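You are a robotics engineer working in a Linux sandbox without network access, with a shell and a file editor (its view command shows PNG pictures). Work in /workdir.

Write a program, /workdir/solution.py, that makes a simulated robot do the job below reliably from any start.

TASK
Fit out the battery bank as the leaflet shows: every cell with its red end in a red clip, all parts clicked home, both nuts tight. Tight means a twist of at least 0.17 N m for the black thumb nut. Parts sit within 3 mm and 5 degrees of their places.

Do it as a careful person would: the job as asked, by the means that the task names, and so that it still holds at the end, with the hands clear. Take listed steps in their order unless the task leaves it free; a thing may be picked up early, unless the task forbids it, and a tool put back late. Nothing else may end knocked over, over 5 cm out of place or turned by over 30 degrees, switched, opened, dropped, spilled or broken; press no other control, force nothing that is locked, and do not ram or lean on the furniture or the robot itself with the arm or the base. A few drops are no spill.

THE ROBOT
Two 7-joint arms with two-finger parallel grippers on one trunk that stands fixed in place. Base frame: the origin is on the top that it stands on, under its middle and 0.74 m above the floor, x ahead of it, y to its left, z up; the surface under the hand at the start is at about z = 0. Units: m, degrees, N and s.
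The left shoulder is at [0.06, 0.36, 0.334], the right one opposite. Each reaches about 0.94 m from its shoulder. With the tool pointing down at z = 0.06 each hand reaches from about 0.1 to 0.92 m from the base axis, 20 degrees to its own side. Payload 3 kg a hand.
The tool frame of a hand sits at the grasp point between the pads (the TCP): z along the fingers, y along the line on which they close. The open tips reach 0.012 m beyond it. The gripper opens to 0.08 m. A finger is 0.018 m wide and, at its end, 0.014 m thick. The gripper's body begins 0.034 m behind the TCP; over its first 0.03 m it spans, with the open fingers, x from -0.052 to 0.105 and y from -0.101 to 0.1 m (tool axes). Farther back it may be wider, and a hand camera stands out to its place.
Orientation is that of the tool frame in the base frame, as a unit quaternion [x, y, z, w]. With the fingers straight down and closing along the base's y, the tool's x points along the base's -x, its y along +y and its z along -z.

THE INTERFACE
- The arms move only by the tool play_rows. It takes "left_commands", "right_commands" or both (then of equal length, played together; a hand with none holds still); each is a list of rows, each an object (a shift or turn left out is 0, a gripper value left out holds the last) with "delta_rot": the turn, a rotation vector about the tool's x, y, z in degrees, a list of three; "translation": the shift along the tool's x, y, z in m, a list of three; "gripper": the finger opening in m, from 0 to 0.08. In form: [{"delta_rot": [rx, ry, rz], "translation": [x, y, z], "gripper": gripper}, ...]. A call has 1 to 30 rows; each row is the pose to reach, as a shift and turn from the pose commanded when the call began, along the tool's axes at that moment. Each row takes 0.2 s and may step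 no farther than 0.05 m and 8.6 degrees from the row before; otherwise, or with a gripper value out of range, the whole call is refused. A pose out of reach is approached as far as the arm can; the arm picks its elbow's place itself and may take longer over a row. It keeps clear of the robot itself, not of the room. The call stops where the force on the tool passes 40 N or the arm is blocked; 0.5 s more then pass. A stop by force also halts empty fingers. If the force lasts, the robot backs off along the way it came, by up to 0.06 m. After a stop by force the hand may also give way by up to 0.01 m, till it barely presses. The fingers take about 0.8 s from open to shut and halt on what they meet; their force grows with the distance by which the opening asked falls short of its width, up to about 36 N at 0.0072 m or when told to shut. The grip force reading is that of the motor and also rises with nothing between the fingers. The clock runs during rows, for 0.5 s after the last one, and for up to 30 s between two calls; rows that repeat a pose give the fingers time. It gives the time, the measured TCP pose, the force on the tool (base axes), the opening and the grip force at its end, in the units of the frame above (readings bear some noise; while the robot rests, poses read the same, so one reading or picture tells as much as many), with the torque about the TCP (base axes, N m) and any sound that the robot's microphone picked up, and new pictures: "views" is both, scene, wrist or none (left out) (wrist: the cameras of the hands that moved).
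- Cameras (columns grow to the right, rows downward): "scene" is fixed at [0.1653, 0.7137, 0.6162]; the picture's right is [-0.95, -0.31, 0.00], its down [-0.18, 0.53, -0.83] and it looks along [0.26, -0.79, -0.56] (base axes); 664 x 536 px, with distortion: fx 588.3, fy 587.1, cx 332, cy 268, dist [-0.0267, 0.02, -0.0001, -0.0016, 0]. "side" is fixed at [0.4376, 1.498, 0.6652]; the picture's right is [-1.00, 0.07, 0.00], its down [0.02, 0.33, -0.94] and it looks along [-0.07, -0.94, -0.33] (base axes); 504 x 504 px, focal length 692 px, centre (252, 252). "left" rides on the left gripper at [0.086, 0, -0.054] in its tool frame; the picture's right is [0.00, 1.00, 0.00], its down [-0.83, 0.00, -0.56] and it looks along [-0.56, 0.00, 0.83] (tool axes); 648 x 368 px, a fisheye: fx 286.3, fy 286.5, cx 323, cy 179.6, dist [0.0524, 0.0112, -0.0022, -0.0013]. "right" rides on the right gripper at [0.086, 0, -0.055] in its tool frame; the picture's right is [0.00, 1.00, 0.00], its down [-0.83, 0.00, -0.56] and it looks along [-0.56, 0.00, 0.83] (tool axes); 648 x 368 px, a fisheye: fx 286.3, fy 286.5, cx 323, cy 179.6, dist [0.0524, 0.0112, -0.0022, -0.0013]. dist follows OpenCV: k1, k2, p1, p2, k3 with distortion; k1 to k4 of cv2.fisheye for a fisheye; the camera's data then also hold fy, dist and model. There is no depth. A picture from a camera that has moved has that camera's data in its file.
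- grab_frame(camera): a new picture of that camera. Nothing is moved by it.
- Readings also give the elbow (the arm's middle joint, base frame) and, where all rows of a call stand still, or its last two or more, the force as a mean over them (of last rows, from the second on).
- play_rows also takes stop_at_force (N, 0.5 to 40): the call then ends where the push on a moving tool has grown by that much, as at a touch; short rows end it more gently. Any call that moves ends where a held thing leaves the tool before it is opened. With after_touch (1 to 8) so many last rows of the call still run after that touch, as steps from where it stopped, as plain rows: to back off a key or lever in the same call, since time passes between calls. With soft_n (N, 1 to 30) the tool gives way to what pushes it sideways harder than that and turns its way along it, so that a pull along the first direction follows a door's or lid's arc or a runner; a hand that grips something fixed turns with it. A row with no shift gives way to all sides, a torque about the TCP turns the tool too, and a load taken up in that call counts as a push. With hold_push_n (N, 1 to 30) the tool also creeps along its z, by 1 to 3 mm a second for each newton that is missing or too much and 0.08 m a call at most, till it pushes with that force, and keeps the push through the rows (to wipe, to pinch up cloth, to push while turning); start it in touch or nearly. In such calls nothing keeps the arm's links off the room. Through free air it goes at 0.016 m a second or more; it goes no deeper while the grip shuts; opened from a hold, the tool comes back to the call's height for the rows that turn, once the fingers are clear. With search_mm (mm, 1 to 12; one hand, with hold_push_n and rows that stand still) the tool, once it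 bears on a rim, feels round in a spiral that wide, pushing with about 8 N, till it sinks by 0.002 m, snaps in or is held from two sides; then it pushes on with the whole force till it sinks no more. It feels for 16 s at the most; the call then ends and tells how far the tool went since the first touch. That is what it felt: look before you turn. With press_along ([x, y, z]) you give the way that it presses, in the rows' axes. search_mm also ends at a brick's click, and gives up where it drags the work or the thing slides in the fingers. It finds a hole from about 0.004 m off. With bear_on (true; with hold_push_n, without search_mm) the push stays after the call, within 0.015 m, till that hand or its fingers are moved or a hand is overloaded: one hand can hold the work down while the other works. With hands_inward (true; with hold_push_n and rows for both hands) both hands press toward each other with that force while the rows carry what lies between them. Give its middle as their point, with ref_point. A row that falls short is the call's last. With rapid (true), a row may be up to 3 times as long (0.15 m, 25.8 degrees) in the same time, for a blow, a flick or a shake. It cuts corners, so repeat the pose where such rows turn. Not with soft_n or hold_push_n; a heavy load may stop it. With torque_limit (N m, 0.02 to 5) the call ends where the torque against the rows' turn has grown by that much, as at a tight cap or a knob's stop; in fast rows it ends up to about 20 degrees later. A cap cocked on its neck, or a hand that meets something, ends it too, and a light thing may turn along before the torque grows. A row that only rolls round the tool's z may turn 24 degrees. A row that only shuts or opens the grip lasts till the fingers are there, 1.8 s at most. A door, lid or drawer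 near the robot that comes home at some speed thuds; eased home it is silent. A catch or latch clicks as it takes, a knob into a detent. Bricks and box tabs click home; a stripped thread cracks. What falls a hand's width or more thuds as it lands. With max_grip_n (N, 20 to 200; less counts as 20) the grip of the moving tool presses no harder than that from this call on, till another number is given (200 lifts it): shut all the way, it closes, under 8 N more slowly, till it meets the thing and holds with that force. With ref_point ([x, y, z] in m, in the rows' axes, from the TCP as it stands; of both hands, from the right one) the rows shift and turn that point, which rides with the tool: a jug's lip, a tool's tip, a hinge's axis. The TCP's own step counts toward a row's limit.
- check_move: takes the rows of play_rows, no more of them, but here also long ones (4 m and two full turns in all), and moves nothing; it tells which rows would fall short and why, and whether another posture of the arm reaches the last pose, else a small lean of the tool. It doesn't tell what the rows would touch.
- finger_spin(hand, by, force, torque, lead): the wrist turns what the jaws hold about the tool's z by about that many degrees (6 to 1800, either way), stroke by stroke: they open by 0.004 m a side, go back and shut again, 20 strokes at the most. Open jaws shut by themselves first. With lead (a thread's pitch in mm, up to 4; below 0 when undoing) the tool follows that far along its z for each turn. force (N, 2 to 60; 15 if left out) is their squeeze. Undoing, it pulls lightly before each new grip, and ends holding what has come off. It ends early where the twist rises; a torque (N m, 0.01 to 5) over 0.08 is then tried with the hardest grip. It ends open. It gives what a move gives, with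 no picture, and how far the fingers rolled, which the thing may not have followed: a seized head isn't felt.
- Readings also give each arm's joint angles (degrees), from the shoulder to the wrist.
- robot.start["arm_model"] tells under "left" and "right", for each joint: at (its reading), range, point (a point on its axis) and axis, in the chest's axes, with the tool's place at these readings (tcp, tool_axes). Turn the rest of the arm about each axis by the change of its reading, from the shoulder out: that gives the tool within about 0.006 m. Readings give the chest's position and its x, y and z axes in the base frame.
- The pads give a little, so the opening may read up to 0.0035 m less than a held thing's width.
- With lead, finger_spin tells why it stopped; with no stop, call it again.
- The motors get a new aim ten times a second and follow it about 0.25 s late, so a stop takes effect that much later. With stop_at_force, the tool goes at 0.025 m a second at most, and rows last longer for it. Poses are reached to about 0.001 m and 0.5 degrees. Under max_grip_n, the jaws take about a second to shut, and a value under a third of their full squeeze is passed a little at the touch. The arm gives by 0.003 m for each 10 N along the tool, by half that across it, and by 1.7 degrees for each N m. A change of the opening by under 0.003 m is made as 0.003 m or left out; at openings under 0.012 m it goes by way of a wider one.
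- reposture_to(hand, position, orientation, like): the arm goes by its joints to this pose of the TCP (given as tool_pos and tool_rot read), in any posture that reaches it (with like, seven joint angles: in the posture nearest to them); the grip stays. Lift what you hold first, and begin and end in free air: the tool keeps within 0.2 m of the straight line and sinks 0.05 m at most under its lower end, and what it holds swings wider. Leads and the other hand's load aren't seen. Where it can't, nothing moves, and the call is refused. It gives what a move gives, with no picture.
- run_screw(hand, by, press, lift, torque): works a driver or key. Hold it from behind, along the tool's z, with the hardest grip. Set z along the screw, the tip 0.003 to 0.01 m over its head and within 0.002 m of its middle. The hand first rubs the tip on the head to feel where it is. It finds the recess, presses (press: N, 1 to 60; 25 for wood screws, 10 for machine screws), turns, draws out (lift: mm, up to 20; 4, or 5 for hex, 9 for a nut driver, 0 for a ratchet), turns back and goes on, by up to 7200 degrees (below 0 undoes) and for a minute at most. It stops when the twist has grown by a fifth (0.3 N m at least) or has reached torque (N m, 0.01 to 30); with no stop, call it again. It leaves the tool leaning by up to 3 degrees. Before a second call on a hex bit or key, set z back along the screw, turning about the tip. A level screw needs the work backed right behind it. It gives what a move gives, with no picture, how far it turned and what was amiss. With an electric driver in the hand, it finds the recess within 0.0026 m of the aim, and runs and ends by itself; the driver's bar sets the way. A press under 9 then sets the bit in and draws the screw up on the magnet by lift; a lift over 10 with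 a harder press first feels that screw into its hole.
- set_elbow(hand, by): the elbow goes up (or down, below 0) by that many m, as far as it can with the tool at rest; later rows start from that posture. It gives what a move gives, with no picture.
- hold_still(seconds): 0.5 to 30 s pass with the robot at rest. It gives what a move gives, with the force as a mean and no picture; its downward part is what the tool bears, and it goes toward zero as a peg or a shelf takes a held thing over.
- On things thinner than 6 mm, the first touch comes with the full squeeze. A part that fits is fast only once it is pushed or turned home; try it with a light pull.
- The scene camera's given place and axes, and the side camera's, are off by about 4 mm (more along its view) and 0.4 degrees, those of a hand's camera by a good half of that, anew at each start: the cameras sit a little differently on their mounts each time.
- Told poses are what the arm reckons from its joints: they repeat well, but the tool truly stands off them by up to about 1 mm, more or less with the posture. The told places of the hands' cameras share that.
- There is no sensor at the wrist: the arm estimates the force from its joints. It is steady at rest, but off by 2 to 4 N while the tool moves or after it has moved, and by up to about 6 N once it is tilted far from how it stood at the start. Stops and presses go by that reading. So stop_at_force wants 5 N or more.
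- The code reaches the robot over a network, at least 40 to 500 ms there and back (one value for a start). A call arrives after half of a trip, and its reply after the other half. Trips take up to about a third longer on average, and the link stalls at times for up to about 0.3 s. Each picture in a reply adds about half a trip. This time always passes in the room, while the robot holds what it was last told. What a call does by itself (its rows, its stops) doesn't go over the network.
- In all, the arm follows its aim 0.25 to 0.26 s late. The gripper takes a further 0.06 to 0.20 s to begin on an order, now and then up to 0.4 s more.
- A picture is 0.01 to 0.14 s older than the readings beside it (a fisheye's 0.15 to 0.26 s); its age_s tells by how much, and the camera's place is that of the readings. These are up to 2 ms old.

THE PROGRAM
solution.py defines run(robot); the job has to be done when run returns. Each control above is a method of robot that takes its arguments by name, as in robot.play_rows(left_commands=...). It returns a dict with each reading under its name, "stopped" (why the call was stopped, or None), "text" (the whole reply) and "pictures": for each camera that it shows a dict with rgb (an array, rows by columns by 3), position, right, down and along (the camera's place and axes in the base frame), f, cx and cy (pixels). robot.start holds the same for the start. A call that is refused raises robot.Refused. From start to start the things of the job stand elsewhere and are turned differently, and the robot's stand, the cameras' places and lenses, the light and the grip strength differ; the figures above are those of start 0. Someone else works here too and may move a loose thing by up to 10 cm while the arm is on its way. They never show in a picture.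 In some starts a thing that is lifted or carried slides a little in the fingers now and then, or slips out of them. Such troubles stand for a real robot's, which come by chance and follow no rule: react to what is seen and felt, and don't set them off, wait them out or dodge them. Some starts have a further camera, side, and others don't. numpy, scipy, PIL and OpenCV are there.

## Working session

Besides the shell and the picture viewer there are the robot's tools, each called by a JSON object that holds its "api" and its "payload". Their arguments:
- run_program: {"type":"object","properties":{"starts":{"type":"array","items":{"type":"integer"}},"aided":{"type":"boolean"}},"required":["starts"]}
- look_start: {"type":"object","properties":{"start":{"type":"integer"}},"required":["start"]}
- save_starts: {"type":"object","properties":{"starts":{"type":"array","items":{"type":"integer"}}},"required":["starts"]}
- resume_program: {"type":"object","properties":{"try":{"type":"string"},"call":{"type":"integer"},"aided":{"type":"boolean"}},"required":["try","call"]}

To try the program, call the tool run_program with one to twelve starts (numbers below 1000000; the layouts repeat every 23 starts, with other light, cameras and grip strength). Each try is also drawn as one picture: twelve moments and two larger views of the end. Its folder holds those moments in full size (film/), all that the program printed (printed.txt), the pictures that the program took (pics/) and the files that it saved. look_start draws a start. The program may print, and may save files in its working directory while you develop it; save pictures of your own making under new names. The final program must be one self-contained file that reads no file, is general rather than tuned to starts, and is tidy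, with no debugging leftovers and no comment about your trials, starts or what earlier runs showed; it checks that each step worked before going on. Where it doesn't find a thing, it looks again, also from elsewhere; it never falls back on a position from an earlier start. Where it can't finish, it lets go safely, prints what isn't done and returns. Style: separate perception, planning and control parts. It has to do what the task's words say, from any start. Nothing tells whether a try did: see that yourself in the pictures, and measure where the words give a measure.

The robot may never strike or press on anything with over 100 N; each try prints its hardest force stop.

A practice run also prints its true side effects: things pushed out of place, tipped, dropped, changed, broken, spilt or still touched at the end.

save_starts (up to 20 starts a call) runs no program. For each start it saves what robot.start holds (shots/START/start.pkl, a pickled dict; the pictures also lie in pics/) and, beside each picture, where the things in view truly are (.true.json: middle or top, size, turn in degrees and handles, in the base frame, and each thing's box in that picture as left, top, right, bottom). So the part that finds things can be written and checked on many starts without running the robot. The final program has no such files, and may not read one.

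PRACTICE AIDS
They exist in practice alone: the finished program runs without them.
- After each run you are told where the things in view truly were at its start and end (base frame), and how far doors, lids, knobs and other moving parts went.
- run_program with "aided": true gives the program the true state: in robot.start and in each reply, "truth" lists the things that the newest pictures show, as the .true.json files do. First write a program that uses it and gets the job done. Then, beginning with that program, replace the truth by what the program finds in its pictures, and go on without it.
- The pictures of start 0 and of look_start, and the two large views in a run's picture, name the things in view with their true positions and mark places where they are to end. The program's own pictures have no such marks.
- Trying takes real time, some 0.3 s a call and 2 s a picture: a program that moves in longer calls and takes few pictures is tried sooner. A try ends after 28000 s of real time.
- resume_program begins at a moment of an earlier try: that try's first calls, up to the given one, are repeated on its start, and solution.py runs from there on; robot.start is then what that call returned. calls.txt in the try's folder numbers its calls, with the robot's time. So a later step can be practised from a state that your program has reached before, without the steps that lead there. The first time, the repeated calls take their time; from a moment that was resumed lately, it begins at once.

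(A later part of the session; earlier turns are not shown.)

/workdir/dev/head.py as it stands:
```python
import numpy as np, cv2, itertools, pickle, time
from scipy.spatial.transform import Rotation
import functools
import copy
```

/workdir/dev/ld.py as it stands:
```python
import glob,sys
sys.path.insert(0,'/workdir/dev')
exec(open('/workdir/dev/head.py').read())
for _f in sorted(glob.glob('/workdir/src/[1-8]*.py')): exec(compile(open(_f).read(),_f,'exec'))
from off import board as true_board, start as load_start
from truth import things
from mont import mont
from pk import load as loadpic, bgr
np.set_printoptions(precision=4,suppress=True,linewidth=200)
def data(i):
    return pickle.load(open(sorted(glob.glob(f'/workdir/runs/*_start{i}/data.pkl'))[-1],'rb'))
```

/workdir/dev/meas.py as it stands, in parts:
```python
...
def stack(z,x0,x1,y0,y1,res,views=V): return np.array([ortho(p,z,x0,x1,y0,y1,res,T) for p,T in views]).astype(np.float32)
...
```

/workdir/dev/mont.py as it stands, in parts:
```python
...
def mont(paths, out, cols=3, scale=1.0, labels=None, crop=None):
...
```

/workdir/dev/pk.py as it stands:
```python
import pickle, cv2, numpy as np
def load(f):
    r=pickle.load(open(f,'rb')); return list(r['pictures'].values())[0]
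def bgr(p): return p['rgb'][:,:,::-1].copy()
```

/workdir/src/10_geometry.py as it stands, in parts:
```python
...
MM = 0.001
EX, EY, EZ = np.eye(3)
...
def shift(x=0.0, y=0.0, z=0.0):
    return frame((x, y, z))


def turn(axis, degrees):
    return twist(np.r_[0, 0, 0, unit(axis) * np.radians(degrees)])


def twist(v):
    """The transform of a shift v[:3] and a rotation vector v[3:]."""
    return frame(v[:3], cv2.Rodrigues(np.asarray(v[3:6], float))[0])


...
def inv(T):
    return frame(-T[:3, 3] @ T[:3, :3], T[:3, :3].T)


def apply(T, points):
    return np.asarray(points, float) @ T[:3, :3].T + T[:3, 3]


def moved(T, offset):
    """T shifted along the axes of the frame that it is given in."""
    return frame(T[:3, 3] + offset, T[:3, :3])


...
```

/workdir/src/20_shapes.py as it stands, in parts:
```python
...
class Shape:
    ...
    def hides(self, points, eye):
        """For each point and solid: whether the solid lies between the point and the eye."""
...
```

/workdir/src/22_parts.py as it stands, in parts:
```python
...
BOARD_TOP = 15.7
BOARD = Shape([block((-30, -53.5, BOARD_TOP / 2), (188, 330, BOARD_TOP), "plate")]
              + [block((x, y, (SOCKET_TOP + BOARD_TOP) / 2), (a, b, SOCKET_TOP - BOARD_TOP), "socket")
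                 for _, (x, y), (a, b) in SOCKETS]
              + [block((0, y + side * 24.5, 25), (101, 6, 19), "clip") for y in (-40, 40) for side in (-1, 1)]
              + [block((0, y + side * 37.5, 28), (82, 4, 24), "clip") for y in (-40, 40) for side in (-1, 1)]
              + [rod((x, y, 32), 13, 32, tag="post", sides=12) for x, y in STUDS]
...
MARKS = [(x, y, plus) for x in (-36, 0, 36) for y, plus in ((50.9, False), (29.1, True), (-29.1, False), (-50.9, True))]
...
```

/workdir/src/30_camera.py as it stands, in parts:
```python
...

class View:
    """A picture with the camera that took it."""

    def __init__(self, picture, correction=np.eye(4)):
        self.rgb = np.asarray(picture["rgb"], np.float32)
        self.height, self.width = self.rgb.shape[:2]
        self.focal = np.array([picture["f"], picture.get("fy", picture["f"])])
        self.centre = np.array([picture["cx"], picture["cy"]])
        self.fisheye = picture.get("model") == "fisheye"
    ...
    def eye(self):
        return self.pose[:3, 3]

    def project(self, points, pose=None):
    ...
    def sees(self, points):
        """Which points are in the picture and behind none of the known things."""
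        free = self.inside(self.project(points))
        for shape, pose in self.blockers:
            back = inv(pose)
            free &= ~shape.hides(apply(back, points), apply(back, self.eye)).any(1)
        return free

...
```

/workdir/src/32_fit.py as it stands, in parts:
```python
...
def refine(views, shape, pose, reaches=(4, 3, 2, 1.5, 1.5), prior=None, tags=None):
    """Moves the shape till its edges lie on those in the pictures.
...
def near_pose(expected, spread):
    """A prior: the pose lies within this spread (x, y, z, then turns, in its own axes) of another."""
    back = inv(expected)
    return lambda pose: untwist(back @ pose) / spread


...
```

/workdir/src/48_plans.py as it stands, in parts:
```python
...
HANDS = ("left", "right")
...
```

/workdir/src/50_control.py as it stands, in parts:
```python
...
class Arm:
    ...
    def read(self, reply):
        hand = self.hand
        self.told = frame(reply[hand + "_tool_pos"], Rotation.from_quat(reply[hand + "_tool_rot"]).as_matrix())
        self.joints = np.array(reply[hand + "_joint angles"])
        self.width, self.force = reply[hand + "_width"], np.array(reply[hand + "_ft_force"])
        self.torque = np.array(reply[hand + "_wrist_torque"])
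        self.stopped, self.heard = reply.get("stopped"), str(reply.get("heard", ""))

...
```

```bash
cd /workdir; cat src/48_plans.py src/49_viewpoints.py src/50_control.py src/52_crew.py
```

```text
# ======================================================================================
# Planning: from where a part is to its place
# ======================================================================================

HANDS = ("left", "right")
OTHER = {"left": "right", "right": "left"}


class Hold:
    """One hand's grasp on a part at one spot, and the straight way that the hand comes and goes by."""

    def __init__(self, hand, grasp, width, cost=0.0, tool=None, opening=None, ways=(), seats=False):
        self.hand, self.grasp, self.width, self.cost = hand, grasp, width, cost
        self.tool, self.opening, self.ways, self.seats = tool, opening, ways, seats
        self.way = self.path = None

    @property
    def hover(self):
        return moved(self.tool, self.way)

    def family(self):
        """Holds of one family are so alike that the arm reaches all of them or none."""
        return self.tool is not None and (self.hand, self.seats, bearing_of(self.tool))


class Planner:
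    """Chooses grasps and postures that bring one part to its place, by way of the other hand if need be."""

    HOVER = 0.05
    SEAT_HOVER = 0.04
    PASS_OPENING = 0.011

    def __init__(self, models, boxes, joints, kind, place):
        self.models, self.joints, self.kind, self.place = models, joints, kind, place
        self.alone = {hand: Space(models[hand], boxes) for hand in HANDS}
        self.spaces = {hand: self.alone[hand].beside(models[OTHER[hand]], READY, hand_boxes(FULL_OPENING))
                       for hand in HANDS}
        self.grasps = Grasps.of(kind)
        self.unreached = set()

    def widest(self, tools, widths, spares, room):
        """For each tool frame: the first of the openings beyond the part's width that has room, else 0."""
        openings = np.zeros(len(tools))
        for spare in spares:
            todo = np.flatnonzero((openings == 0) & (widths + spares[-1] <= FULL_OPENING))
            wide = np.minimum(widths[todo] + spare, FULL_OPENING)
            fits = self.spaces["right"].hand_room(tools[todo], hand_boxes(wide), 0.003, False) > room
            openings[todo[fits]] = wide[fits]
        return openings

    def picks(self, pose):
        """The holds on a part that lies at this pose, best first."""
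        tools = pose @ self.grasps.frames
        keep = (lean_of(tools) < 66) & (np.abs(tools[:, 2, 1]) < 0.6)
        keep[keep] = floor_gaps(placed(hand_boxes(self.grasps.widths[keep]), tools[keep])) > 0.0008
        grasps, tools = self.grasps[keep], tools[keep]
        openings = self.widest(tools, grasps.widths, (0.016, 0.010, 0.0065, 0.004), 0.0006)
        costs = (grasps.costs + (lean_of(tools) / 35) ** 2 + 4 * np.abs(tools[:, 2, 1])
                 + 60 * (0.016 - openings + grasps.widths))
        return [Hold(hand, grasps.frames[k], grasps.widths[k], costs[k], tools[k], openings[k],
                     (EZ * self.HOVER, unit(EZ * 0.5 - tools[k, :3, 2]) * self.HOVER))
                for k in np.argsort(costs) if openings[k] for hand in HANDS]

    def seatings(self, grasps, twins):
        """The ways to put the part in its place with these grasps: grasp number, tool, opening and cost."""
        tools = (self.place @ twins)[:, None] @ grasps.frames
        slant = np.abs(tools[..., 2, 1])
        off_middle = np.linalg.norm((tools[..., :3, 3] + 0.006 * tools[..., :3, 2] - self.place[:3, 3])[..., :2], axis=-1)
        allowed = ((lean_of(tools) < (4 if self.kind is NUT else 38)) & (off_middle < 0.016)
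                   & (slant < (0.2 if len(twins) > 1 or self.kind is not CELL else 0.01)) & (slant < slant.min(0) + 0.02))
        index = np.nonzero(allowed)[1]
        grasps, tools = grasps[index], tools[allowed]
        openings = self.widest(tools, grasps.widths, (0.010, 0.006, 0.0025), 0.0002)
        costs = (grasps.costs + (lean_of(tools) / 18) ** 2 + 100 * off_middle[allowed]
                 + 30 * (0.010 - openings + grasps.widths))
        return [(index[k], tools[k], openings[k], costs[k]) for k in np.argsort(costs) if openings[k]]

    def seat(self, hand, grasp, width, tool, opening, cost):
        return Hold(hand, grasp, width, cost, tool, opening, (EZ * self.SEAT_HOVER,), seats=True)

    def seat_holds(self):
        return [self.seat(hand, self.grasps.frames[k], self.grasps.widths[k], *rest)
                for k, *rest in self.seatings(self.grasps, self.kind.twins[:1]) for hand in HANDS]

    def posture_costs(self, hand, postures, room):
        """What speaks against each posture: a long way, joints near their ends, a straight elbow, little room."""
        return (0.25 * effort(self.joints[hand], postures) + 0.15 * effort(READY, postures)
                + 0.12 * np.maximum(16 - self.models[hand].spare(postures), 0)
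                + 0.04 * np.maximum(70 - postures[:, 3], 0) + 40 * np.maximum(0.03 - room, 0))

    def straight_path(self, space, hold, load):
        """The cost and the postures of coming to a hold by one of its ways, or None."""
        model = space.model
        postures = model.postures(hold.tool, 1.5, 5)
        postures = postures[postures[:, 3] > 40]
        if not len(postures):
            return None
        postures = postures[np.argsort(self.posture_costs(hold.hand, postures, 1))]
        postures = postures[np.unique(np.geomspace(1, len(postures), 40).round().astype(int)) - 1]
        room = space.link_room(postures, load)
        costs = self.posture_costs(hold.hand, postures, room)
        order = [k for k in np.argsort(costs) if room[k] > 0.002]
        for way in hold.ways if order else ():
            tools = np.array([moved(hold.tool, way * share) for share in np.linspace(0, 1, 5)])
            if space.hand_room(tools, load).min() < 0:
                continue
            for k in order[:7:3]:
                path = model.follow(postures[k], tools)
                if path is not None and path[:, 3].min() > 36 and space.link_room(path, load).min() > 0:
                    return costs[k], way, path[::-1]
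        return None

    def reaches(self, hold):
        """Whether the arm can come to a hold on the bench; the hold then has its path."""
        if hold.tool is None or hold.path is not None:
            return True
        if hold.family in self.unreached:
            return False
        space, load = self.spaces[hold.hand], hand_boxes(hold.opening)
        found = self.straight_path(space, hold, load)
        if found and self.kind is NUT and hold.seats:
            rolls = np.tile(found[2][-1], (17, 1))
            rolls[:, 6] = np.linspace(*space.model.limits[6], 17)
            found = found if space.room(rolls, load).min() > 0 else None
        if not found:
            self.unreached.add(hold.family)
            return False
        hold.cost += 0.4 * found[0]
        hold.way, hold.path = found[1:]
        return True

    def passable(self, giver, frames, widths):
        """For each of the grasps: the clearance of the two hands while it takes the part from the giver."""
        back = inv(giver.grasp)
        coming = placed(swept(hand_boxes(np.minimum(widths + self.PASS_OPENING, FULL_OPENING)), self.HOVER), back @ frames)
        room = least_gaps(coming, hand_boxes(giver.width), 0.006)
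        fit = room > 0
        leaving = swept(hand_boxes(min(giver.width + self.PASS_OPENING, FULL_OPENING)), self.HOVER)
        room[fit] = np.minimum(room[fit], least_gaps(placed(hand_boxes(widths[fit]), back @ frames[fit]), leaving, 0.006))
        return room

    def meeting(self, giver, taker):
        """Where two hands pass the part: the giver's and the taker's hold there, with their paths."""
        first, second = (giver, taker) if giver.hand == "left" else (taker, giver)
        a, b = first.grasp[:3, 2], second.grasp[:3, 2]
        if a @ b > 0.9:
            return None
        own = aimed(self.kind.middle, a + b + 1e-3 * first.grasp[:3, 0], b - a)
        found = []
        for height, ahead, side, roll, yaw, lean in MEETING_SPOTS:
            pose = (shift(ahead, side, height) @ turn(EZ, yaw) @ turn(EX, lean) @ turn(EY, 180 + roll) @ inv(own))
            holds = [Hold(h.hand, h.grasp, h.width, tool=pose @ h.grasp, opening=min(h.width + self.PASS_OPENING, FULL_OPENING),
                          ways=(-(pose @ h.grasp)[:3, 2] * self.HOVER,)) for h in (giver, taker)]
            if any(self.alone[h.hand].hand_room(h.tool[None], loaded(self.kind, h.grasp, h.opening))[0] < 0.025 for h in holds):
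                continue
            paths = [self.straight_path(self.spaces[giver.hand], holds[0], hand_boxes(holds[0].opening))]
            if paths[0]:
                space = self.alone[taker.hand].beside(self.models[giver.hand], paths[0][2][-1], np.zeros((0, 5, 3)))
                paths.append(self.straight_path(space, holds[1], hand_boxes(holds[1].opening)))
            if all(paths):
                for hold, (_, hold.way, hold.path) in zip(holds, paths):
                    hold.cost = paths[0][0] + paths[1][0]
                found.append(holds)
                if len(found) == 3:
                    break
        return min(found, key=lambda holds: holds[0].cost, default=None)

    def direct(self, starts):
        """The best two holds by which the hand that has the part puts it in its place."""
        grasps = Grasps([s.grasp for s in starts], [s.width for s in starts], [s.cost for s in starts])
        found = {}
        for k, *rest in self.seatings(grasps, self.kind.twins):
            start = starts[k]
            seat = self.seat(start.hand, start.grasp, start.width, *rest)
            if found and (len(found) > 7 or rest[-1] > min(cost for cost, _ in found.values()) - 0.3):
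                break
            if (start.family, seat.family) not in found and self.reaches(start) and self.reaches(seat):
                found[start.family, seat.family] = seat.cost + start.cost - grasps.costs[k], [start, seat]
        return min(found.values(), key=lambda c: c[0], default=(0, None))[1]

    def passed_on(self, giver):
        """The best seat hold that can take the part from this hold, with the cost of doing so."""
        seats = [s for s in self.seat_holds if s.hand != giver.hand and s.family not in self.unreached]
        frames = (self.kind.twins[:, None] @ np.reshape([s.grasp for s in seats], (-1, 4, 4))).reshape(-1, 4, 4)
        seats = seats * len(self.kind.twins)
        room = self.passable(giver, frames, np.array([s.width for s in seats]))
        costs = np.array([s.cost for s in seats]) + 250 * (0.006 - room)
        for k in np.argsort(costs):
            if room[k] > 0.001 and self.reaches(seats[k]):
                seat = copy.copy(seats[k])
                seat.grasp = frames[k]
                return costs[k], seat
        return None

    def chains(self, starts, middles):
        """Chains with one pass from hand to hand, or with two over one of the middle grasps; best first."""
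        found, tried = [], 0
        for start in starts:
            if tried > 40 or (found and start.cost > min(found, key=lambda c: c[0])[0] - 1.5):
                break
            inserter = start.hand if middles else OTHER[start.hand]
            if not any(s.hand == inserter and self.reaches(s) for s in self.seat_holds) or not self.reaches(start):
                continue
            tried += 1
            routes = [(start.cost, [start])]
            if middles:
                room = self.passable(start, middles.frames, middles.widths)
                costs = middles.costs + 250 * (0.006 - room)
                best = {bearing_of(middles.frames[k]): k for k in np.argsort(-costs) if room[k] > 0.001}
                routes = [(start.cost + costs[k], [start, Hold(OTHER[start.hand], middles.frames[k], middles.widths[k])])
                          for k in sorted(best.values(), key=costs.__getitem__)[:14]]
            for cost, holds in routes:
                last = self.passed_on(holds[-1])
                if last:
                    found.append((cost + last[0], holds + [last[1]]))
            if middles and len(found) > 3:
                break
        return [holds for _, holds in sorted(found, key=lambda c: c[0])]

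    def plan(self, starts):
        """The holds from one of these on to the part's place, and the first meeting of the hands, if any."""
        holds = self.direct(starts) if starts else None
        if holds:
            return holds, None
        for middles in (None, self.grasps[self.grasps.costs < 1.3]):
            for holds in self.chains(starts, middles)[:8]:
                meeting = self.meeting(holds[0], holds[1])
                if meeting:
                    return holds, meeting
        return None, None


# Spots for passing a part, nearest first: height, x and y (m), then roll, yaw and lean (degrees).
MEETING_SPOTS = sorted(itertools.product((0.19, 0.24, 0.3), (0.38, 0.45), (0.0, -0.1, 0.1), (0, -35, 35, 70, -70), (0, -25, 25), (0, -20, 20)),
                       key=lambda s: 12 * s[0] + 4 * abs(s[1] - 0.38) + 6 * abs(s[2]) + (abs(s[3]) + 2 * abs(s[4]) + 2 * abs(s[5])) / 80)[:150]


# ======================================================================================
# Planning: where to look from
# ======================================================================================

def in_sight(target, eyes, boxes, balls, width=0.012):
    """Whether a target is in free sight of each eye, past boxes and balls."""
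    shares = np.geomspace(0.12, 0.9, 12)[:, None]
    points = target + (eyes[:, None] - target) * shares
    free = (point_gaps(points, boxes).min(2) > width * shares[:, 0]).all(1)
    if len(balls):
        free &= (np.linalg.norm(points[:, :, None] - balls[:, :3], axis=-1) - balls[:, 3]).min((1, 2)) > width
    return free


def viewpoint(space, mount, load, joints, target, distance, rise, earlier, random):
    """A posture from which a hand camera sees the target, unlike the earlier cameras; with its cost.

    distance (m) and rise (degrees) tell how far off and how high above the target the camera should be.
    """
    count = 500
    bearing = random.uniform(0, 2 * np.pi, count)
    rises = np.radians(np.clip(rise + random.normal(size=count) * 11, 28, 89))
    toward = np.c_[np.cos(bearing) * np.cos(rises), np.sin(bearing) * np.cos(rises), np.sin(rises)]
    stretch = np.exp(np.abs(random.normal(size=count)) * 0.4)
    eyes = target + toward * (distance * stretch)[:, None]
    askew = random.uniform(-1, 1, (count, 2)) * [11, 24]
    across = unit(np.cross(random.normal(size=(count, 3)), toward))
    cameras = np.tile(np.eye(4), (count, 1, 1))
    cameras[:, :3, :3] = (np.stack([across, np.cross(across, toward), -toward], 2)
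                          @ Rotation.from_euler("xy", askew - [3, 0], degrees=True).as_matrix())
    cameras[:, :3, 3] = eyes
    tools = cameras @ inv(mount)
    costs = 5 * np.log(stretch) + ((np.degrees(rises) - rise) / 16) ** 2 + (lean_of(tools) / 60) ** 2
    for camera in earlier:
        apart = np.degrees(np.arccos(np.clip(toward @ unit(camera[:3, 3] - target), -1, 1)))
        rolled = np.degrees(np.arccos(np.clip(cameras[:, :3, 0] @ camera[:3, 0], -1, 1)))
        costs += 5 * np.maximum(1 - apart / (1.5 * (90 - rise) + 5), 0) + np.maximum(1 - rolled / 90, 0)
    usable = (space.hand_room(tools, load) > 0.022) & in_sight(target, eyes, space.boxes, space.balls)
    found = []
    for k in [k for k in np.argsort(costs) if usable[k]]:
        postures = space.model.postures(tools[k], 4, 8)
        postures = postures[postures[:, 3] > 42]
        trouble = 0.45 * effort(joints, postures) + 0.15 * effort(READY, postures)
        found += [(costs[k] + trouble[i], postures[i], k) for i in np.argsort(trouble)[:7:3]]
        if len(found) > 150:
            break
    for cost, posture, k in sorted(found, key=lambda f: f[0]):
        own = np.c_[space.model.forward(posture)[1][0], space.model.RADIUS][ArmModel.LINK < 6]
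        if space.link_room(posture, load)[0] > 0.02 and in_sight(target, eyes[k:k + 1], space.boxes, own)[0]:
            return cost, posture
    return np.inf, None
# ======================================================================================
# Control: one arm
# ======================================================================================

class Trouble(Exception):
    """A step did not go as it should."""


def as_list(values):
    return [float(v) for v in values]


class Arm:
    """One arm with its hand and camera. Poses are in the frame that both arms share."""

    def __init__(self, robot, hand):
        self.robot, self.hand = robot, hand
        self.model = ArmModel(robot.start, hand)
        self.offset, self.correction = np.zeros(3), np.eye(4)
        self.held = None
        self.read(robot.start)
        self.aim = self.told
        self.mount = inv(self.told) @ View(robot.start["pictures"][hand]).told

    def read(self, reply):
        hand = self.hand
        self.told = frame(reply[hand + "_tool_pos"], Rotation.from_quat(reply[hand + "_tool_rot"]).as_matrix())
        self.joints = np.array(reply[hand + "_joint angles"])
        self.width, self.force = reply[hand + "_width"], np.array(reply[hand + "_ft_force"])
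        self.torque = np.array(reply[hand + "_wrist_torque"])
        self.stopped, self.heard = reply.get("stopped"), str(reply.get("heard", ""))

    @property
    def pose(self):
        return moved(self.told, self.offset)

    @property
    def load(self):
        """The boxes of the hand and of what it holds, in the tool frame."""
        return loaded(self.held.kind, self.held.grasp, self.width) if self.held else hand_boxes(self.width)

    def hop(self, joints):
        """Goes to a posture by the joints; tells whether the robot took the order."""
        aim = moved(self.model.tool(joints), -self.offset)
        try:
            self.read(self.robot.reposture_to(hand=self.hand, position=as_list(aim[:3, 3]), like=as_list(joints),
                                              orientation=as_list(Rotation.from_matrix(aim[:3, :3]).as_quat())))
        except self.robot.Refused:
            return False
        self.aim = self.told if self.stopped else aim
        return True

    def play(self, rows, **options):
        reply = self.robot.play_rows(**{self.hand + "_commands": rows}, **options)
        self.read(reply)
        return reply

    def line(self, *legs, opening=None, rest=0, **options):
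        """Moves the tool along straight legs, each a pose and a speed (m/s), then rests for so many rows."""
        rows, back, last = [], inv(self.aim), np.zeros(6)
        for tool, speed in legs:
            step = untwist(back @ moved(tool, -self.offset))
            count = int(max(np.linalg.norm((step - last)[:3]) / (0.2 * speed), np.linalg.norm((step - last)[3:]) / 0.1) + 0.95)
            rows += list(np.linspace(last, step, max(count, 1) + 1)[1:])
            last = step
        rows = [{"translation": as_list(row[:3]), "delta_rot": as_list(np.degrees(row[3:]))} for row in rows + [last] * rest]
        if opening is not None:
            rows[0]["gripper"] = float(opening)
        if len(rows) > 30:
            middle = self.aim @ twist(np.r_[rows[29]["translation"], np.radians(rows[29]["delta_rot"])])
            self.play(rows[:30], **options)
            self.aim = self.told if self.stopped else middle
            return self.stopped or self.line(legs[-1], rest=rest, **options)
        self.play(rows, **options)
        self.aim = self.told if self.stopped or "hold_push_n" in options else self.aim @ twist(last)
        return self.stopped

    def grip(self, opening):
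        self.play([{"gripper": float(opening)}])
        if self.stopped:
            self.aim = self.told

    def look(self):
        picture = self.robot.grab_frame(camera=self.hand)["pictures"][self.hand]
        view = View(picture, self.correction)
        view.pose = moved(view.pose, self.offset)
        view.hand = self.hand
        return view


# ======================================================================================
# Control: both arms on the bench
# ======================================================================================

class Crew:
    """Moves the two arms, one at a time, clear of each other and of the boxes that obstacles() gives."""

    def __init__(self, robot, obstacles):
        self.arms = {hand: Arm(robot, hand) for hand in HANDS}
        self.obstacles = obstacles
        self.random = np.random.default_rng(1)

    def other(self, arm):
        return self.arms[OTHER[arm.hand]]

    def space(self, arm, other_joints=None):
        other = self.other(arm)
        return Space(arm.model, self.obstacles()).beside(
            other.model, other.joints if other_joints is None else other_joints, other.load)

    def travel(self, arm, goal, load=None):
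        """Takes an arm through free air to a posture."""
        load = arm.load if load is None else load
        space = self.space(arm)
        for attempt in range(8):
            router = Router(space, load, arm.joints, goal, attempt)
            hops = router.route(straight=attempt < 3)
            if hops is None and attempt > 0:
                break
            for hop in hops or ():
                if not router.clear(arm.joints, hop) or not arm.hop(hop):
                    break
                if arm.stopped:
                    raise Trouble(f"the {arm.hand} arm was stopped on its way: {arm.stopped}")
                if hop is hops[-1]:
                    return
        raise Trouble(f"the {arm.hand} arm has no way to where it is needed")

    def park(self, arm):
        if np.abs(arm.joints - READY)[:6].max() > 3:
            self.travel(arm, np.r_[READY[:6], np.clip(arm.joints[6], -45, 45)])

    def look_at(self, target, distance, rise, earlier=(), hands=HANDS):
        """Takes a picture of a spot from a new side, with whichever hand gets there best."""
        options = []
        for hand in hands:
            arm = self.arms[hand]
            cost, posture = viewpoint(self.space(arm, READY), arm.mount, arm.load, arm.joints, target, distance, rise,
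                                      [view.pose for view in earlier], self.random)
            if posture is not None:
                options.append((cost + 0.45 * effort(self.other(arm).joints[:6].tolist() + [0], READY), posture, arm))
        if not options:
            return None
        _, posture, arm = min(options, key=lambda option: option[0])
        self.park(self.other(arm))
        self.travel(arm, posture)
        return self.look(arm)

    def look(self, arm):
        """A picture from where the hand is, with what is known to stand in its way."""
        view = arm.look()
        view.joints = {hand: (a.joints, a.width, a.pose) for hand, a in self.arms.items()}
        return view
```

```bash
cd /workdir; cat dev/e2.py dev/ba.py dev/truth.py dev/off.py dev/mont.py dev/xb.sh
```

```text
def run(robot):
    s=robot.start
    c=[t['centre'] for t in s['truth'] if t['name']=='battery cell' and t['tilt']==4 and t['centre'][2]>0.017]
    xs=[x[0] for x in c]; bx=0.3427 if min(abs(x-0.378) for x in xs)<0.003 else 0.2927
    b=shift(bx,c[0][1]-0.245+0.0521); truth={}
    def obstacles(): return bench_boxes(b,b@shift(0.235,-0.03))+bench_boxes(b,b@shift(0.235,-0.10))[-1:]+[box_mm(b,(-300,400),(-600,300),(0,36))]
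    crew=Crew(robot,obstacles); out=[]
    g=robot.grab_frame
    def grab(camera):
        r=g(camera=camera)
        for t in r['truth']: truth[(t['name'],tuple(t['centre']))]=t
        return r
    robot.grab_frame=grab
    for t in s['truth']: truth[(t['name'],tuple(t['centre']))]=t
    def keep(tag,v):
        if v is None: print('no view',tag); return
        out.append(dict(tag=tag,hand=v.hand,picture=v.picture,joints=v.joints)); return v
    for h,a in crew.arms.items(): a.hop(np.array([0,-40,0,125,0,126,0.]) if 0 else READY)
    for h,a in crew.arms.items():
        a.hop(np.array([(18 if h=='left' else 18),-33,0,126,0,121,10.])); keep('high',crew.look(a)); print(a.pose[:3,3],out[-1]['picture']['position'],out[-1]['picture']['along']); 
    for h in HANDS:
        vs=[]
        for d,r in((0.26,75),(0.17,62),(0.17,62),(0.17,62)):
            v=keep('calib',crew.look_at(apply(b,(0,0,0.045)),d,r,vs,(h,)))
            if v: vs.append(v)
    for p in((-170,150),(170,130),(-190,-150),(160,-180),(-120,-440),(170,-440)):
        keep('survey',crew.look_at(apply(b,np.r_[p,40]*MM),0.27,78))
    print('t',robot.hold_still(seconds=0.5)['time'])
    todo=[t for t in truth.values() if not(t['name']=='battery cell' and t['centre'][2]>0.017 and t['tilt']==4)]
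    for t in sorted(todo,key=lambda t:t['centre'][1]):
        vs=[]; n=1 if t['name'] in('battery cell','cell cover','black thumb nut') else 3
        for k in range(n):
            try: v=keep(t['name'],crew.look_at(np.array(t['centre'])*[1,1,0]+[0,0,0.045],0.13,55,vs))
            except Trouble as e: print(e); continue
            if v: vs.append(v)
    print('t',robot.hold_still(seconds=0.5)['time'],len(out))
    pickle.dump(dict(views=out,truth=list(truth.values()),board=b),open('data.pkl','wb'))
from pk import *; from cam0 import *; from mont import *
from scipy.optimize import least_squares
import pickle
np.set_printoptions(precision=4,suppress=True,linewidth=200)
marks=[(x,y,k) for x in (0.379,0.342,0.305) for y,k in ((0.103,0),(0.081,1),(0.021,0),(-0.001,1))]
res=0.00025
def tmpl(k):
    t=np.zeros((65,65),np.float32); t[27:38,8:57]=1
    if k: t[8:57,27:38]=1
    return cv2.GaussianBlur(t,(0,0),2)
def subpix(m):
    i,j=np.unravel_index(m.argmax(),m.shape)
    if not(0<i<m.shape[0]-1 and 0<j<m.shape[1]-1): return None
    f=lambda a,b,c:0.5*(a-c)/(a-2*b+c)
    return i+f(*m[i-1:i+2,j]),j+f(*m[i,j-1:j+2]),m[i,j]
obs=[];pics={}
for h in 'LR':
  for n in range(10):
    p=load(f'../runs/005_start0/{h}{n}.pkl'); pics[h,n]=p
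    for mi,(x,y,k) in enumerate(marks):
        o=ortho(p,0.012,x-0.0141,x+0.014,y-0.0141,y+0.014,res).astype(np.float32)[:,:,:2].mean(2)
        s=subpix(cv2.matchTemplate(o,tmpl(k),cv2.TM_CCOEFF_NORMED))
        if s and s[2]>0.85:
            obs.append((h,n,mi,proj(p,[x+0.014-(s[0]+32)*res,y+0.014-(s[1]+32)*res,0.012])))
print(len(obs))
keys=sorted({o[:2] for o in obs})
def f(v,free):
    M=v[:36].reshape(12,3); D={'L':vec2T(v[36:42]),'R':vec2T(v[42:48])}
    out=[]; E=v[48:].reshape(-1,6)
    Ts={k:camT(pics[k])@D[k[0]]@(vec2T(E[i]) if free else np.eye(4)) for i,k in enumerate(keys)}
    for h,n,mi,uv in obs: out.append(proj(pics[h,n],M[mi],Ts[h,n])-uv)
    return np.r_[np.ravel(out)/0.1,(E/[5e-4,5e-4,5e-4,1e-3,1e-3,1e-3]).ravel()]
v0=np.r_[np.array([(x,y,0.012) for x,y,k in marks]).ravel(),np.zeros(12+6*len(keys))]
for free in (0,1):
    r=least_squares(f,v0,args=(free,),x_scale=1e-3,loss='soft_l1')
    print('rms px',np.sqrt(np.mean(r.fun[:2*len(obs)]**2))*0.1)
    print(r.x[:36].reshape(12,3)); print(r.x[36:48].reshape(2,6)*1000)
for i,k in enumerate(keys):
    T=camT(pics[k]); e=r.x[48:].reshape(-1,6)[i]
    T0=T@vec2T(r.x[36:42] if k[0]=='L' else r.x[42:48]); T1=T0@vec2T(e); W=T1@np.linalg.inv(T0); c=np.array([0.342,0.05,0.012,1])
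    print(k,sum(o[:2]==k for o in obs),(e*1000).round(2),((W@c-c)[:3]*1000).round(2))
pickle.dump({k:camT(pics[k])@vec2T(r.x[36:42] if k[0]=='L' else r.x[42:48])@vec2T(r.x[48:].reshape(-1,6)[i]) for i,k in enumerate(keys)},open('ba_T.pkl','wb'))
pickle.dump(r.x[36:48].reshape(2,6),open('ba_D0.pkl','wb'))
s=pickle.load(open('../shots/0/start.pkl','rb'))
for h,d in (('left',r.x[36:42]),('right',r.x[42:48])):
    T=np.eye(4); T[:3,:3]=Rot.from_quat(s[h+'_tool_rot']).as_matrix(); T[:3,3]=s[h+'_tool_pos']
    print(np.linalg.inv(T)@camT(s['pictures'][h])); print(np.linalg.inv(T)@camT(s['pictures'][h])@vec2T(d))
import json,glob
def things(i):
    out={}
    L=[]
    for f in sorted(glob.glob(f'/workdir/shots/{i}/pics/*.true.json')):
        for t in json.load(open(f))['things']:
            key=(t['name'],tuple(t.get('centre',t.get('top',[]))))
            if key not in out: out[key]=t
    return list(out.values())
if __name__=='__main__':
    for i in range(23):
        print('---',i)
        for t in sorted(things(i),key=lambda t:t['name']):
            print('  ',t['name'][:14],t.get('centre'),t['yaw'],t['tilt'],{k:v for k,v in t.items() if k not in('name','centre','yaw','tilt','size','box','foot_top_z')} or '', end=';')
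        print()
from truth import things
import numpy as np, pickle
def board(i):
    c=[t['centre'] for t in things(i) if t['name']=='battery cell' and t['tilt']==4 and t['centre'][2]>0.017]
    y=c[0][1]-0.245+0.0521
    return np.array([0.3427-(0.05 if i in(2,10) else 0),y,0])
def start(i): return pickle.load(open(f'/workdir/shots/{i}/start.pkl','rb'))
import cv2, numpy as np, sys
def mont(paths, out, cols=3, scale=1.0, labels=None, crop=None):
    ims=[]
    for i,p in enumerate(paths):
        im=cv2.imread(p) if isinstance(p,str) else p
        if crop: im=im[crop[1]:crop[3],crop[0]:crop[2]]
        if scale!=1: im=cv2.resize(im,None,fx=scale,fy=scale,interpolation=cv2.INTER_CUBIC if scale>1 else cv2.INTER_AREA)
        im=im.copy()
        if labels: cv2.putText(im,str(labels[i]),(4,18),0,0.6,(0,255,255),2)
        ims.append(im)
    h=max(i.shape[0] for i in ims); w=max(i.shape[1] for i in ims)
    rows=(len(ims)+cols-1)//cols
    M=np.zeros((rows*h,cols*w,3),np.uint8)
    for i,im in enumerate(ims):
        M[(i//cols)*h:(i//cols)*h+im.shape[0],(i%cols)*w:(i%cols)*w+im.shape[1]]=im
    cv2.imwrite(out,M)
#!/bin/bash
cd /workdir; cat dev/head.py src/[1-5]*.py dev/x.py $1 > solution.py
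```

```bash
cd /workdir; cat > dev/v1.py <<'E'
from ld import *
i=int(sys.argv[1]); d=data(i)
vs=[v for v in d['views'] if v['tag'] in sys.argv[2].split(',')]
mont([np.asarray(v['picture']['rgb'])[:,:,::-1].astype(np.uint8) for v in vs],'/workdir/view/a.png',cols=int(sys.argv[3]) if len(sys.argv)>3 else 3,labels=[v['tag']+' '+v['hand'] for v in vs])
E
cd dev; python v1.py 3 high,survey 2
```

```text
(no output)
```

View /workdir/view/a.png

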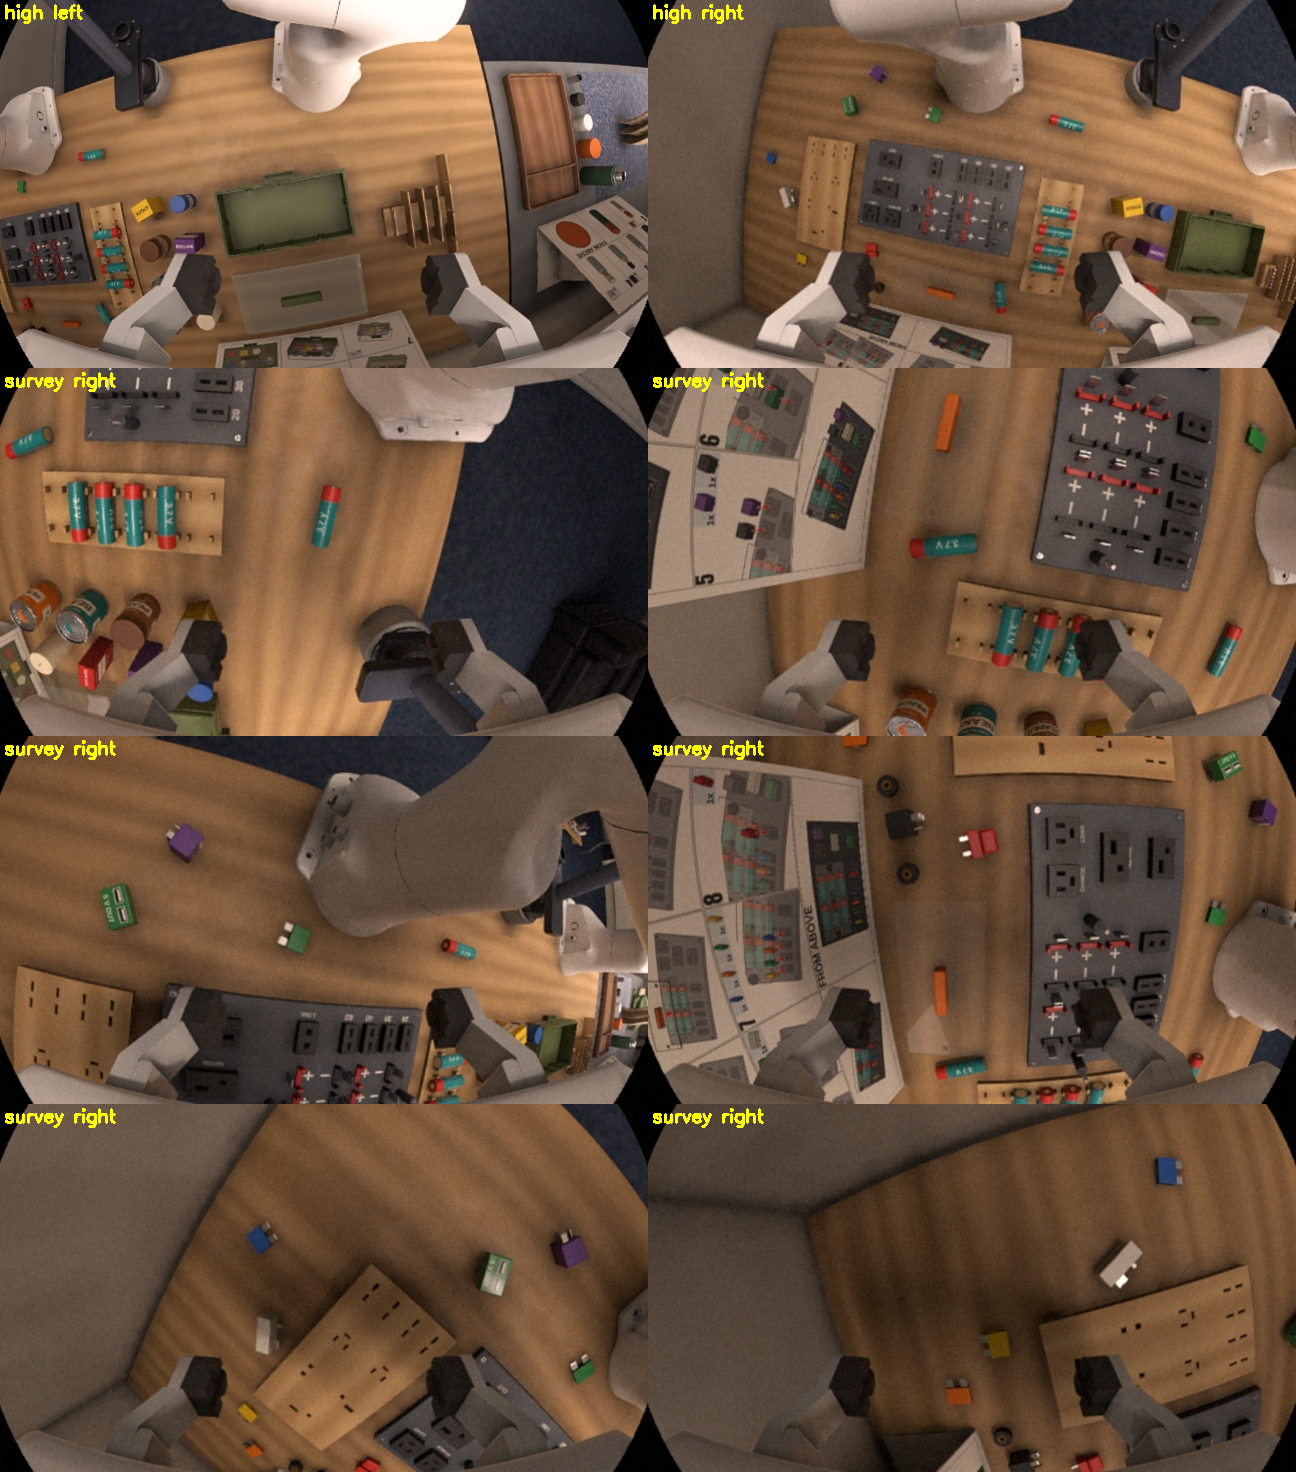

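```bash
cd /workdir/dev; cat > c1.py <<'E'
from ld import *
for i in range(0,23,2):
    d=data(i); out={'left':[],'right':[]}
    for v in d['views']:
        V=View(v['picture']); im=cv2.GaussianBlur(V.rgb,(0,0),2)[20:230:4,60:-60:4].reshape(-1,3)+2
        l=np.log(im); uv=np.c_[l[:,0]-l[:,1],l[:,2]-l[:,1]]
        ok=(uv[:,0]-uv[:,1]>0.45)&(im[:,1]>25)
        if ok.mean()>0.3: out[v['hand']].append(np.r_[np.median(uv[ok],0),np.median(im[ok,1]),np.percentile(V.rgb.mean(2),50)])
    print(i,*[f"{h}: n{len(o)} {np.mean(o,0).round(2)} sd {np.std(o,0).round(3)}" for h,o in out.items() if o])
E
python c1.py
```

```text
0 left: n5 [ 0.3  -0.4  99.18 84.6 ] sd [ 0.011  0.014 22.018 12.264] right: n40 [ 0.33 -0.46 76.12 70.71] sd [ 0.013  0.031 18.95  10.259]
2 left: n5 [ 0.29 -0.46 98.52 86.6 ] sd [ 0.016  0.027 21.155  4.626] right: n42 [ 0.27 -0.46 98.98 87.91] sd [ 0.014  0.035 21.838 14.046]
4 left: n4 [ 0.23 -0.39 94.04 81.58] sd [ 0.007  0.023 20.346  6.751] right: n42 [ 0.24 -0.44 82.94 75.33] sd [ 0.013  0.032 21.571  9.867]
6 left: n5 [  0.25  -0.42 110.25  91.  ] sd [0.008 0.008 8.989 4.044] right: n40 [  0.27  -0.44 102.36  90.18] sd [ 0.015  0.027 23.389 11.379]
8 left: n6 [ 0.27 -0.39 79.54 79.17] sd [ 0.014  0.03  18.538  9.589] right: n38 [ 0.25 -0.4  76.45 71.41] sd [ 0.011  0.032 18.032 10.358]
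10 left: n6 [  0.28  -0.39 100.2   93.78] sd [ 0.008  0.02  14.075  9.275] right: n40 [ 0.25 -0.41 75.79 75.22] sd [ 0.014  0.038 20.75  13.041]
12 left: n4 [  0.27  -0.38 115.75  90.58] sd [ 0.008  0.011 12.292  7.588] right: n41 [ 0.26 -0.38 83.5  80.9 ] sd [ 0.012  0.026 21.796 13.681]
14 left: n5 [ 0.26 -0.37 86.46 78.47] sd [ 0.01   0.021 11.181  6.383] right: n39 [ 0.22 -0.38 78.44 72.86] sd [ 0.008  0.027 20.096 11.46 ]
16 left: n4 [  0.24  -0.42 117.92  88.67] sd [ 0.013  0.016 18.881 14.985] right: n40 [  0.25  -0.43 105.96  95.8 ] sd [ 0.012  0.028 20.939 12.764]
18 left: n24 [ 0.3  -0.46 72.69 66.26] sd [ 0.01   0.031 17.165 11.18 ] right: n21 [ 0.25 -0.42 73.39 66.95] sd [ 0.012  0.035 21.809 11.497]
20 left: n5 [  0.24  -0.41 105.47  89.47] sd [ 0.007  0.009 16.161  6.369] right: n40 [ 0.22 -0.4  91.38 83.93] sd [ 0.012  0.024 24.495 14.044]
22 left: n4 [  0.27  -0.32 106.54  84.58] sd [ 0.008  0.01  11.308 10.291] right: n39 [ 0.25 -0.34 72.62 70.38] sd [ 0.012  0.028 20.609 13.677]
```

```bash
cd /workdir; cat > src/34_board.py <<'E'


# ======================================================================================
# Perception: the board, and the cameras' true places
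# ======================================================================================

def find_board(views):
    """The board's frame, roughly: a dark grey plate on wood, with two rows of red clips."""
    cell = 0.005
    xs, ys = np.arange(-0.2, 1.0, cell), np.arange(-1.0, 1.0, cell)
    total, count = np.zeros((len(xs), len(ys), 2), np.float32), 0.3
    for view in views:
        hue = view.hues()
        looks = np.dstack([np.clip(0.5 - 4 * (hue[..., 0] - hue[..., 1] - 0.3), -1, 1) * (hue[..., 2] < 0),
                           np.clip(4 * (hue[..., 0] + hue[..., 1] - 0.15), 0, 1)]).astype(np.float32)
        looks[hue[..., 0] - hue[..., 1] > 0.45, 0] = -1
        plan, valid = view.plan(np.eye(4), xs, ys, BOARD_TOP * MM, looks)
        total, count = total + plan * valid[..., None], count + valid[..., None]
    plan = (total / count).astype(np.float32)
    span = np.arange(-52, 53) * cell
    plate = BOARD.solids[0]
    best = (-np.inf, None)
    for yaw in range(0, 360, 4):
        local = np.stack(np.broadcast_arrays(span[:, None], span[None, :]), -1) @ turn(EZ, yaw)[:2, :2]
        outside = np.maximum(plate.low[:2] - local, local - plate.high[:2]).max(-1)
        clips = (np.abs(local[..., 0]) < 0.05) & (np.abs(np.abs(local[..., 1] + 0.03) - 0.04) < 0.01)
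        inner, rim = (outside < 0) & ~clips, (outside > 0) & (outside < 0.03)
        pattern = np.dstack([inner / inner.sum() - rim / rim.sum(), clips / clips.sum()]).astype(np.float32)
        match = cv2.matchTemplate(plan, pattern, cv2.TM_CCORR)
        i, j = np.unravel_index(match.argmax(), match.shape)
        if match[i, j] > best[0]:
            best = match[i, j], shift(xs[i + 52], ys[j + 52]) @ turn(EZ, yaw)
    if best[0] < 1.2:
        return None
    upright = near_pose(best[1], [0.02, 0.02, 1e-4, 1e-4, 1e-4, 0.1])
    return refine(views, BOARD, best[1], (5, 4, 3, 2), upright, ["plate"])[0]


def sight_marks(view, board, reach):
    """The white marks that a picture shows within reach of where they should be: rows of point and pixel."""
    cell = 0.3 * MM
    along = np.abs(np.arange(-27, 28) * cell)
    minus = np.outer(along < 6 * MM, along < 1.3 * MM)
    span = np.arange(-int(reach / cell) - 27, int(reach / cell) + 28) * cell
    found = []
    for x, y, plus in MARKS:
        point = np.array([x, y, BOARD_TOP + 0.1]) * MM
        tips = point + np.array([(6, 0, 0), (-6, 0, 0), (0, 6 * plus, 0), (0, -6 * plus, 0)]) * MM
        if BOARD.hides(tips, apply(inv(board), view.eye)).any() or not view.sees(apply(board, tips)).all():
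            continue
        plan = view.plan(board, point[0] + span, point[1] + span, point[2])[0][..., 1]
        pattern = cv2.GaussianBlur((minus | (minus.T & plus)).astype(np.float32), (0, 0), 1.7)
        match = cv2.matchTemplate(np.ascontiguousarray(plan), pattern, cv2.TM_CCOEFF_NORMED)
        i, j = np.unravel_index(match[1:-1, 1:-1].argmax(), np.subtract(match.shape, 2))
        if match[i + 1, j + 1] > 0.85 and match[i + 1, j + 1] == match.max():
            peak = [k + 28 + 0.5 * (a - c) / (a - 2 * b + c)
                    for k, (a, b, c) in ((i, match[i:i + 3, j + 1]), (j, match[i + 1, j:j + 3]))]
            found.append(np.r_[point, view.project(apply(board, point + np.r_[span[0] + np.array(peak) * cell, 0]))])
    return np.reshape(found, (-1, 5))


def calibrate(views, board):
    """Fits the board's frame, and for each hand how its camera sits and how far its arm reads off, to the marks.

    Returns the board, a dict of (camera correction, arm offset), and the number of marks that each hand saw.
    """
    sightings = [sight_marks(view, board, 0.008) for view in views]
    spreads = np.r_[[0.02, 0.02, 0.05], np.tile([0.002] * 3 + [0.005] * 3 + [0.0006] * 3, 2),
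                    np.tile([0.0003] * 3 + [0.0006] * 3, len(views))]

    def unpack(scaled):
        v = scaled * spreads
        hands = {hand: (twist(v[3 + 9 * k:9 + 9 * k]), v[9 + 9 * k:12 + 9 * k]) for k, hand in enumerate(HANDS)}
        return board @ twist(np.r_[v[:2], 0, 0, 0, v[2]]), hands, v[21:].reshape(-1, 6)

    def misses(scaled):
        pose, hands, wobbles = unpack(scaled)
        rows = [view.project(apply(pose, seen[:, :3]),
                             moved(view.told @ hands[view.hand][0] @ twist(wobble), hands[view.hand][1])) - seen[:, 3:]
                for view, seen, wobble in zip(views, sightings, wobbles)]
        return np.r_[np.concatenate(rows).ravel() / 0.15, scaled]

    fit = least_squares(misses, np.zeros(len(spreads)), loss="soft_l1", f_scale=2.0, max_nfev=25)
    counts = {hand: sum(len(seen) for view, seen in zip(views, sightings) if view.hand == hand) for hand in HANDS}
    return *unpack(fit.x)[:2], counts
E
python - <<'E'
import re
s=open('/workdir/src/30_camera.py').read()
s+='''
    def hues(self):
        """Per pixel, as logarithms: red over green, blue over green, and brightness over that of the wood.

        The camera's colour cast is taken out by the wood's known hue.
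        """
        if "hues" not in self.cache:
            r, g, b = cv2.split(np.log(cv2.GaussianBlur(self.rgb, (0, 0), 0.9) + 4))
            hues = np.dstack([r - g, b - g, np.maximum(np.maximum(r, g), b)])
            some = hues[::4, ::4].reshape(-1, 3)
            wood = some[(np.abs(some[:, :2] - WOOD_HUE) < [0.13, 0.2]).all(1) & (some[:, 2] > 3.5)]
            cast = np.median(wood, 0) - [*WOOD_HUE, 0] if len(wood) > 400 else [0, 0, 4.8]
            self.cache["hues"] = (hues - cast).astype(np.float32)
        return self.cache["hues"]
'''
s=s.replace('class View:','WOOD_HUE = np.array([0.255, -0.4])\n\n\nclass View:')
open('/workdir/src/30_camera.py','w').write(s)
E
cat dev/head.py; sed -i 's/^from scipy.spatial.transform import Rotation/from scipy.optimize import least_squares\nfrom scipy.spatial.transform import Rotation/' dev/head.py; cat dev/head.py
```

```text
import numpy as np, cv2, itertools, pickle, time
from scipy.spatial.transform import Rotation
import functools
import copy
import numpy as np, cv2, itertools, pickle, time
from scipy.optimize import least_squares
from scipy.spatial.transform import Rotation
import functools
import copy
```

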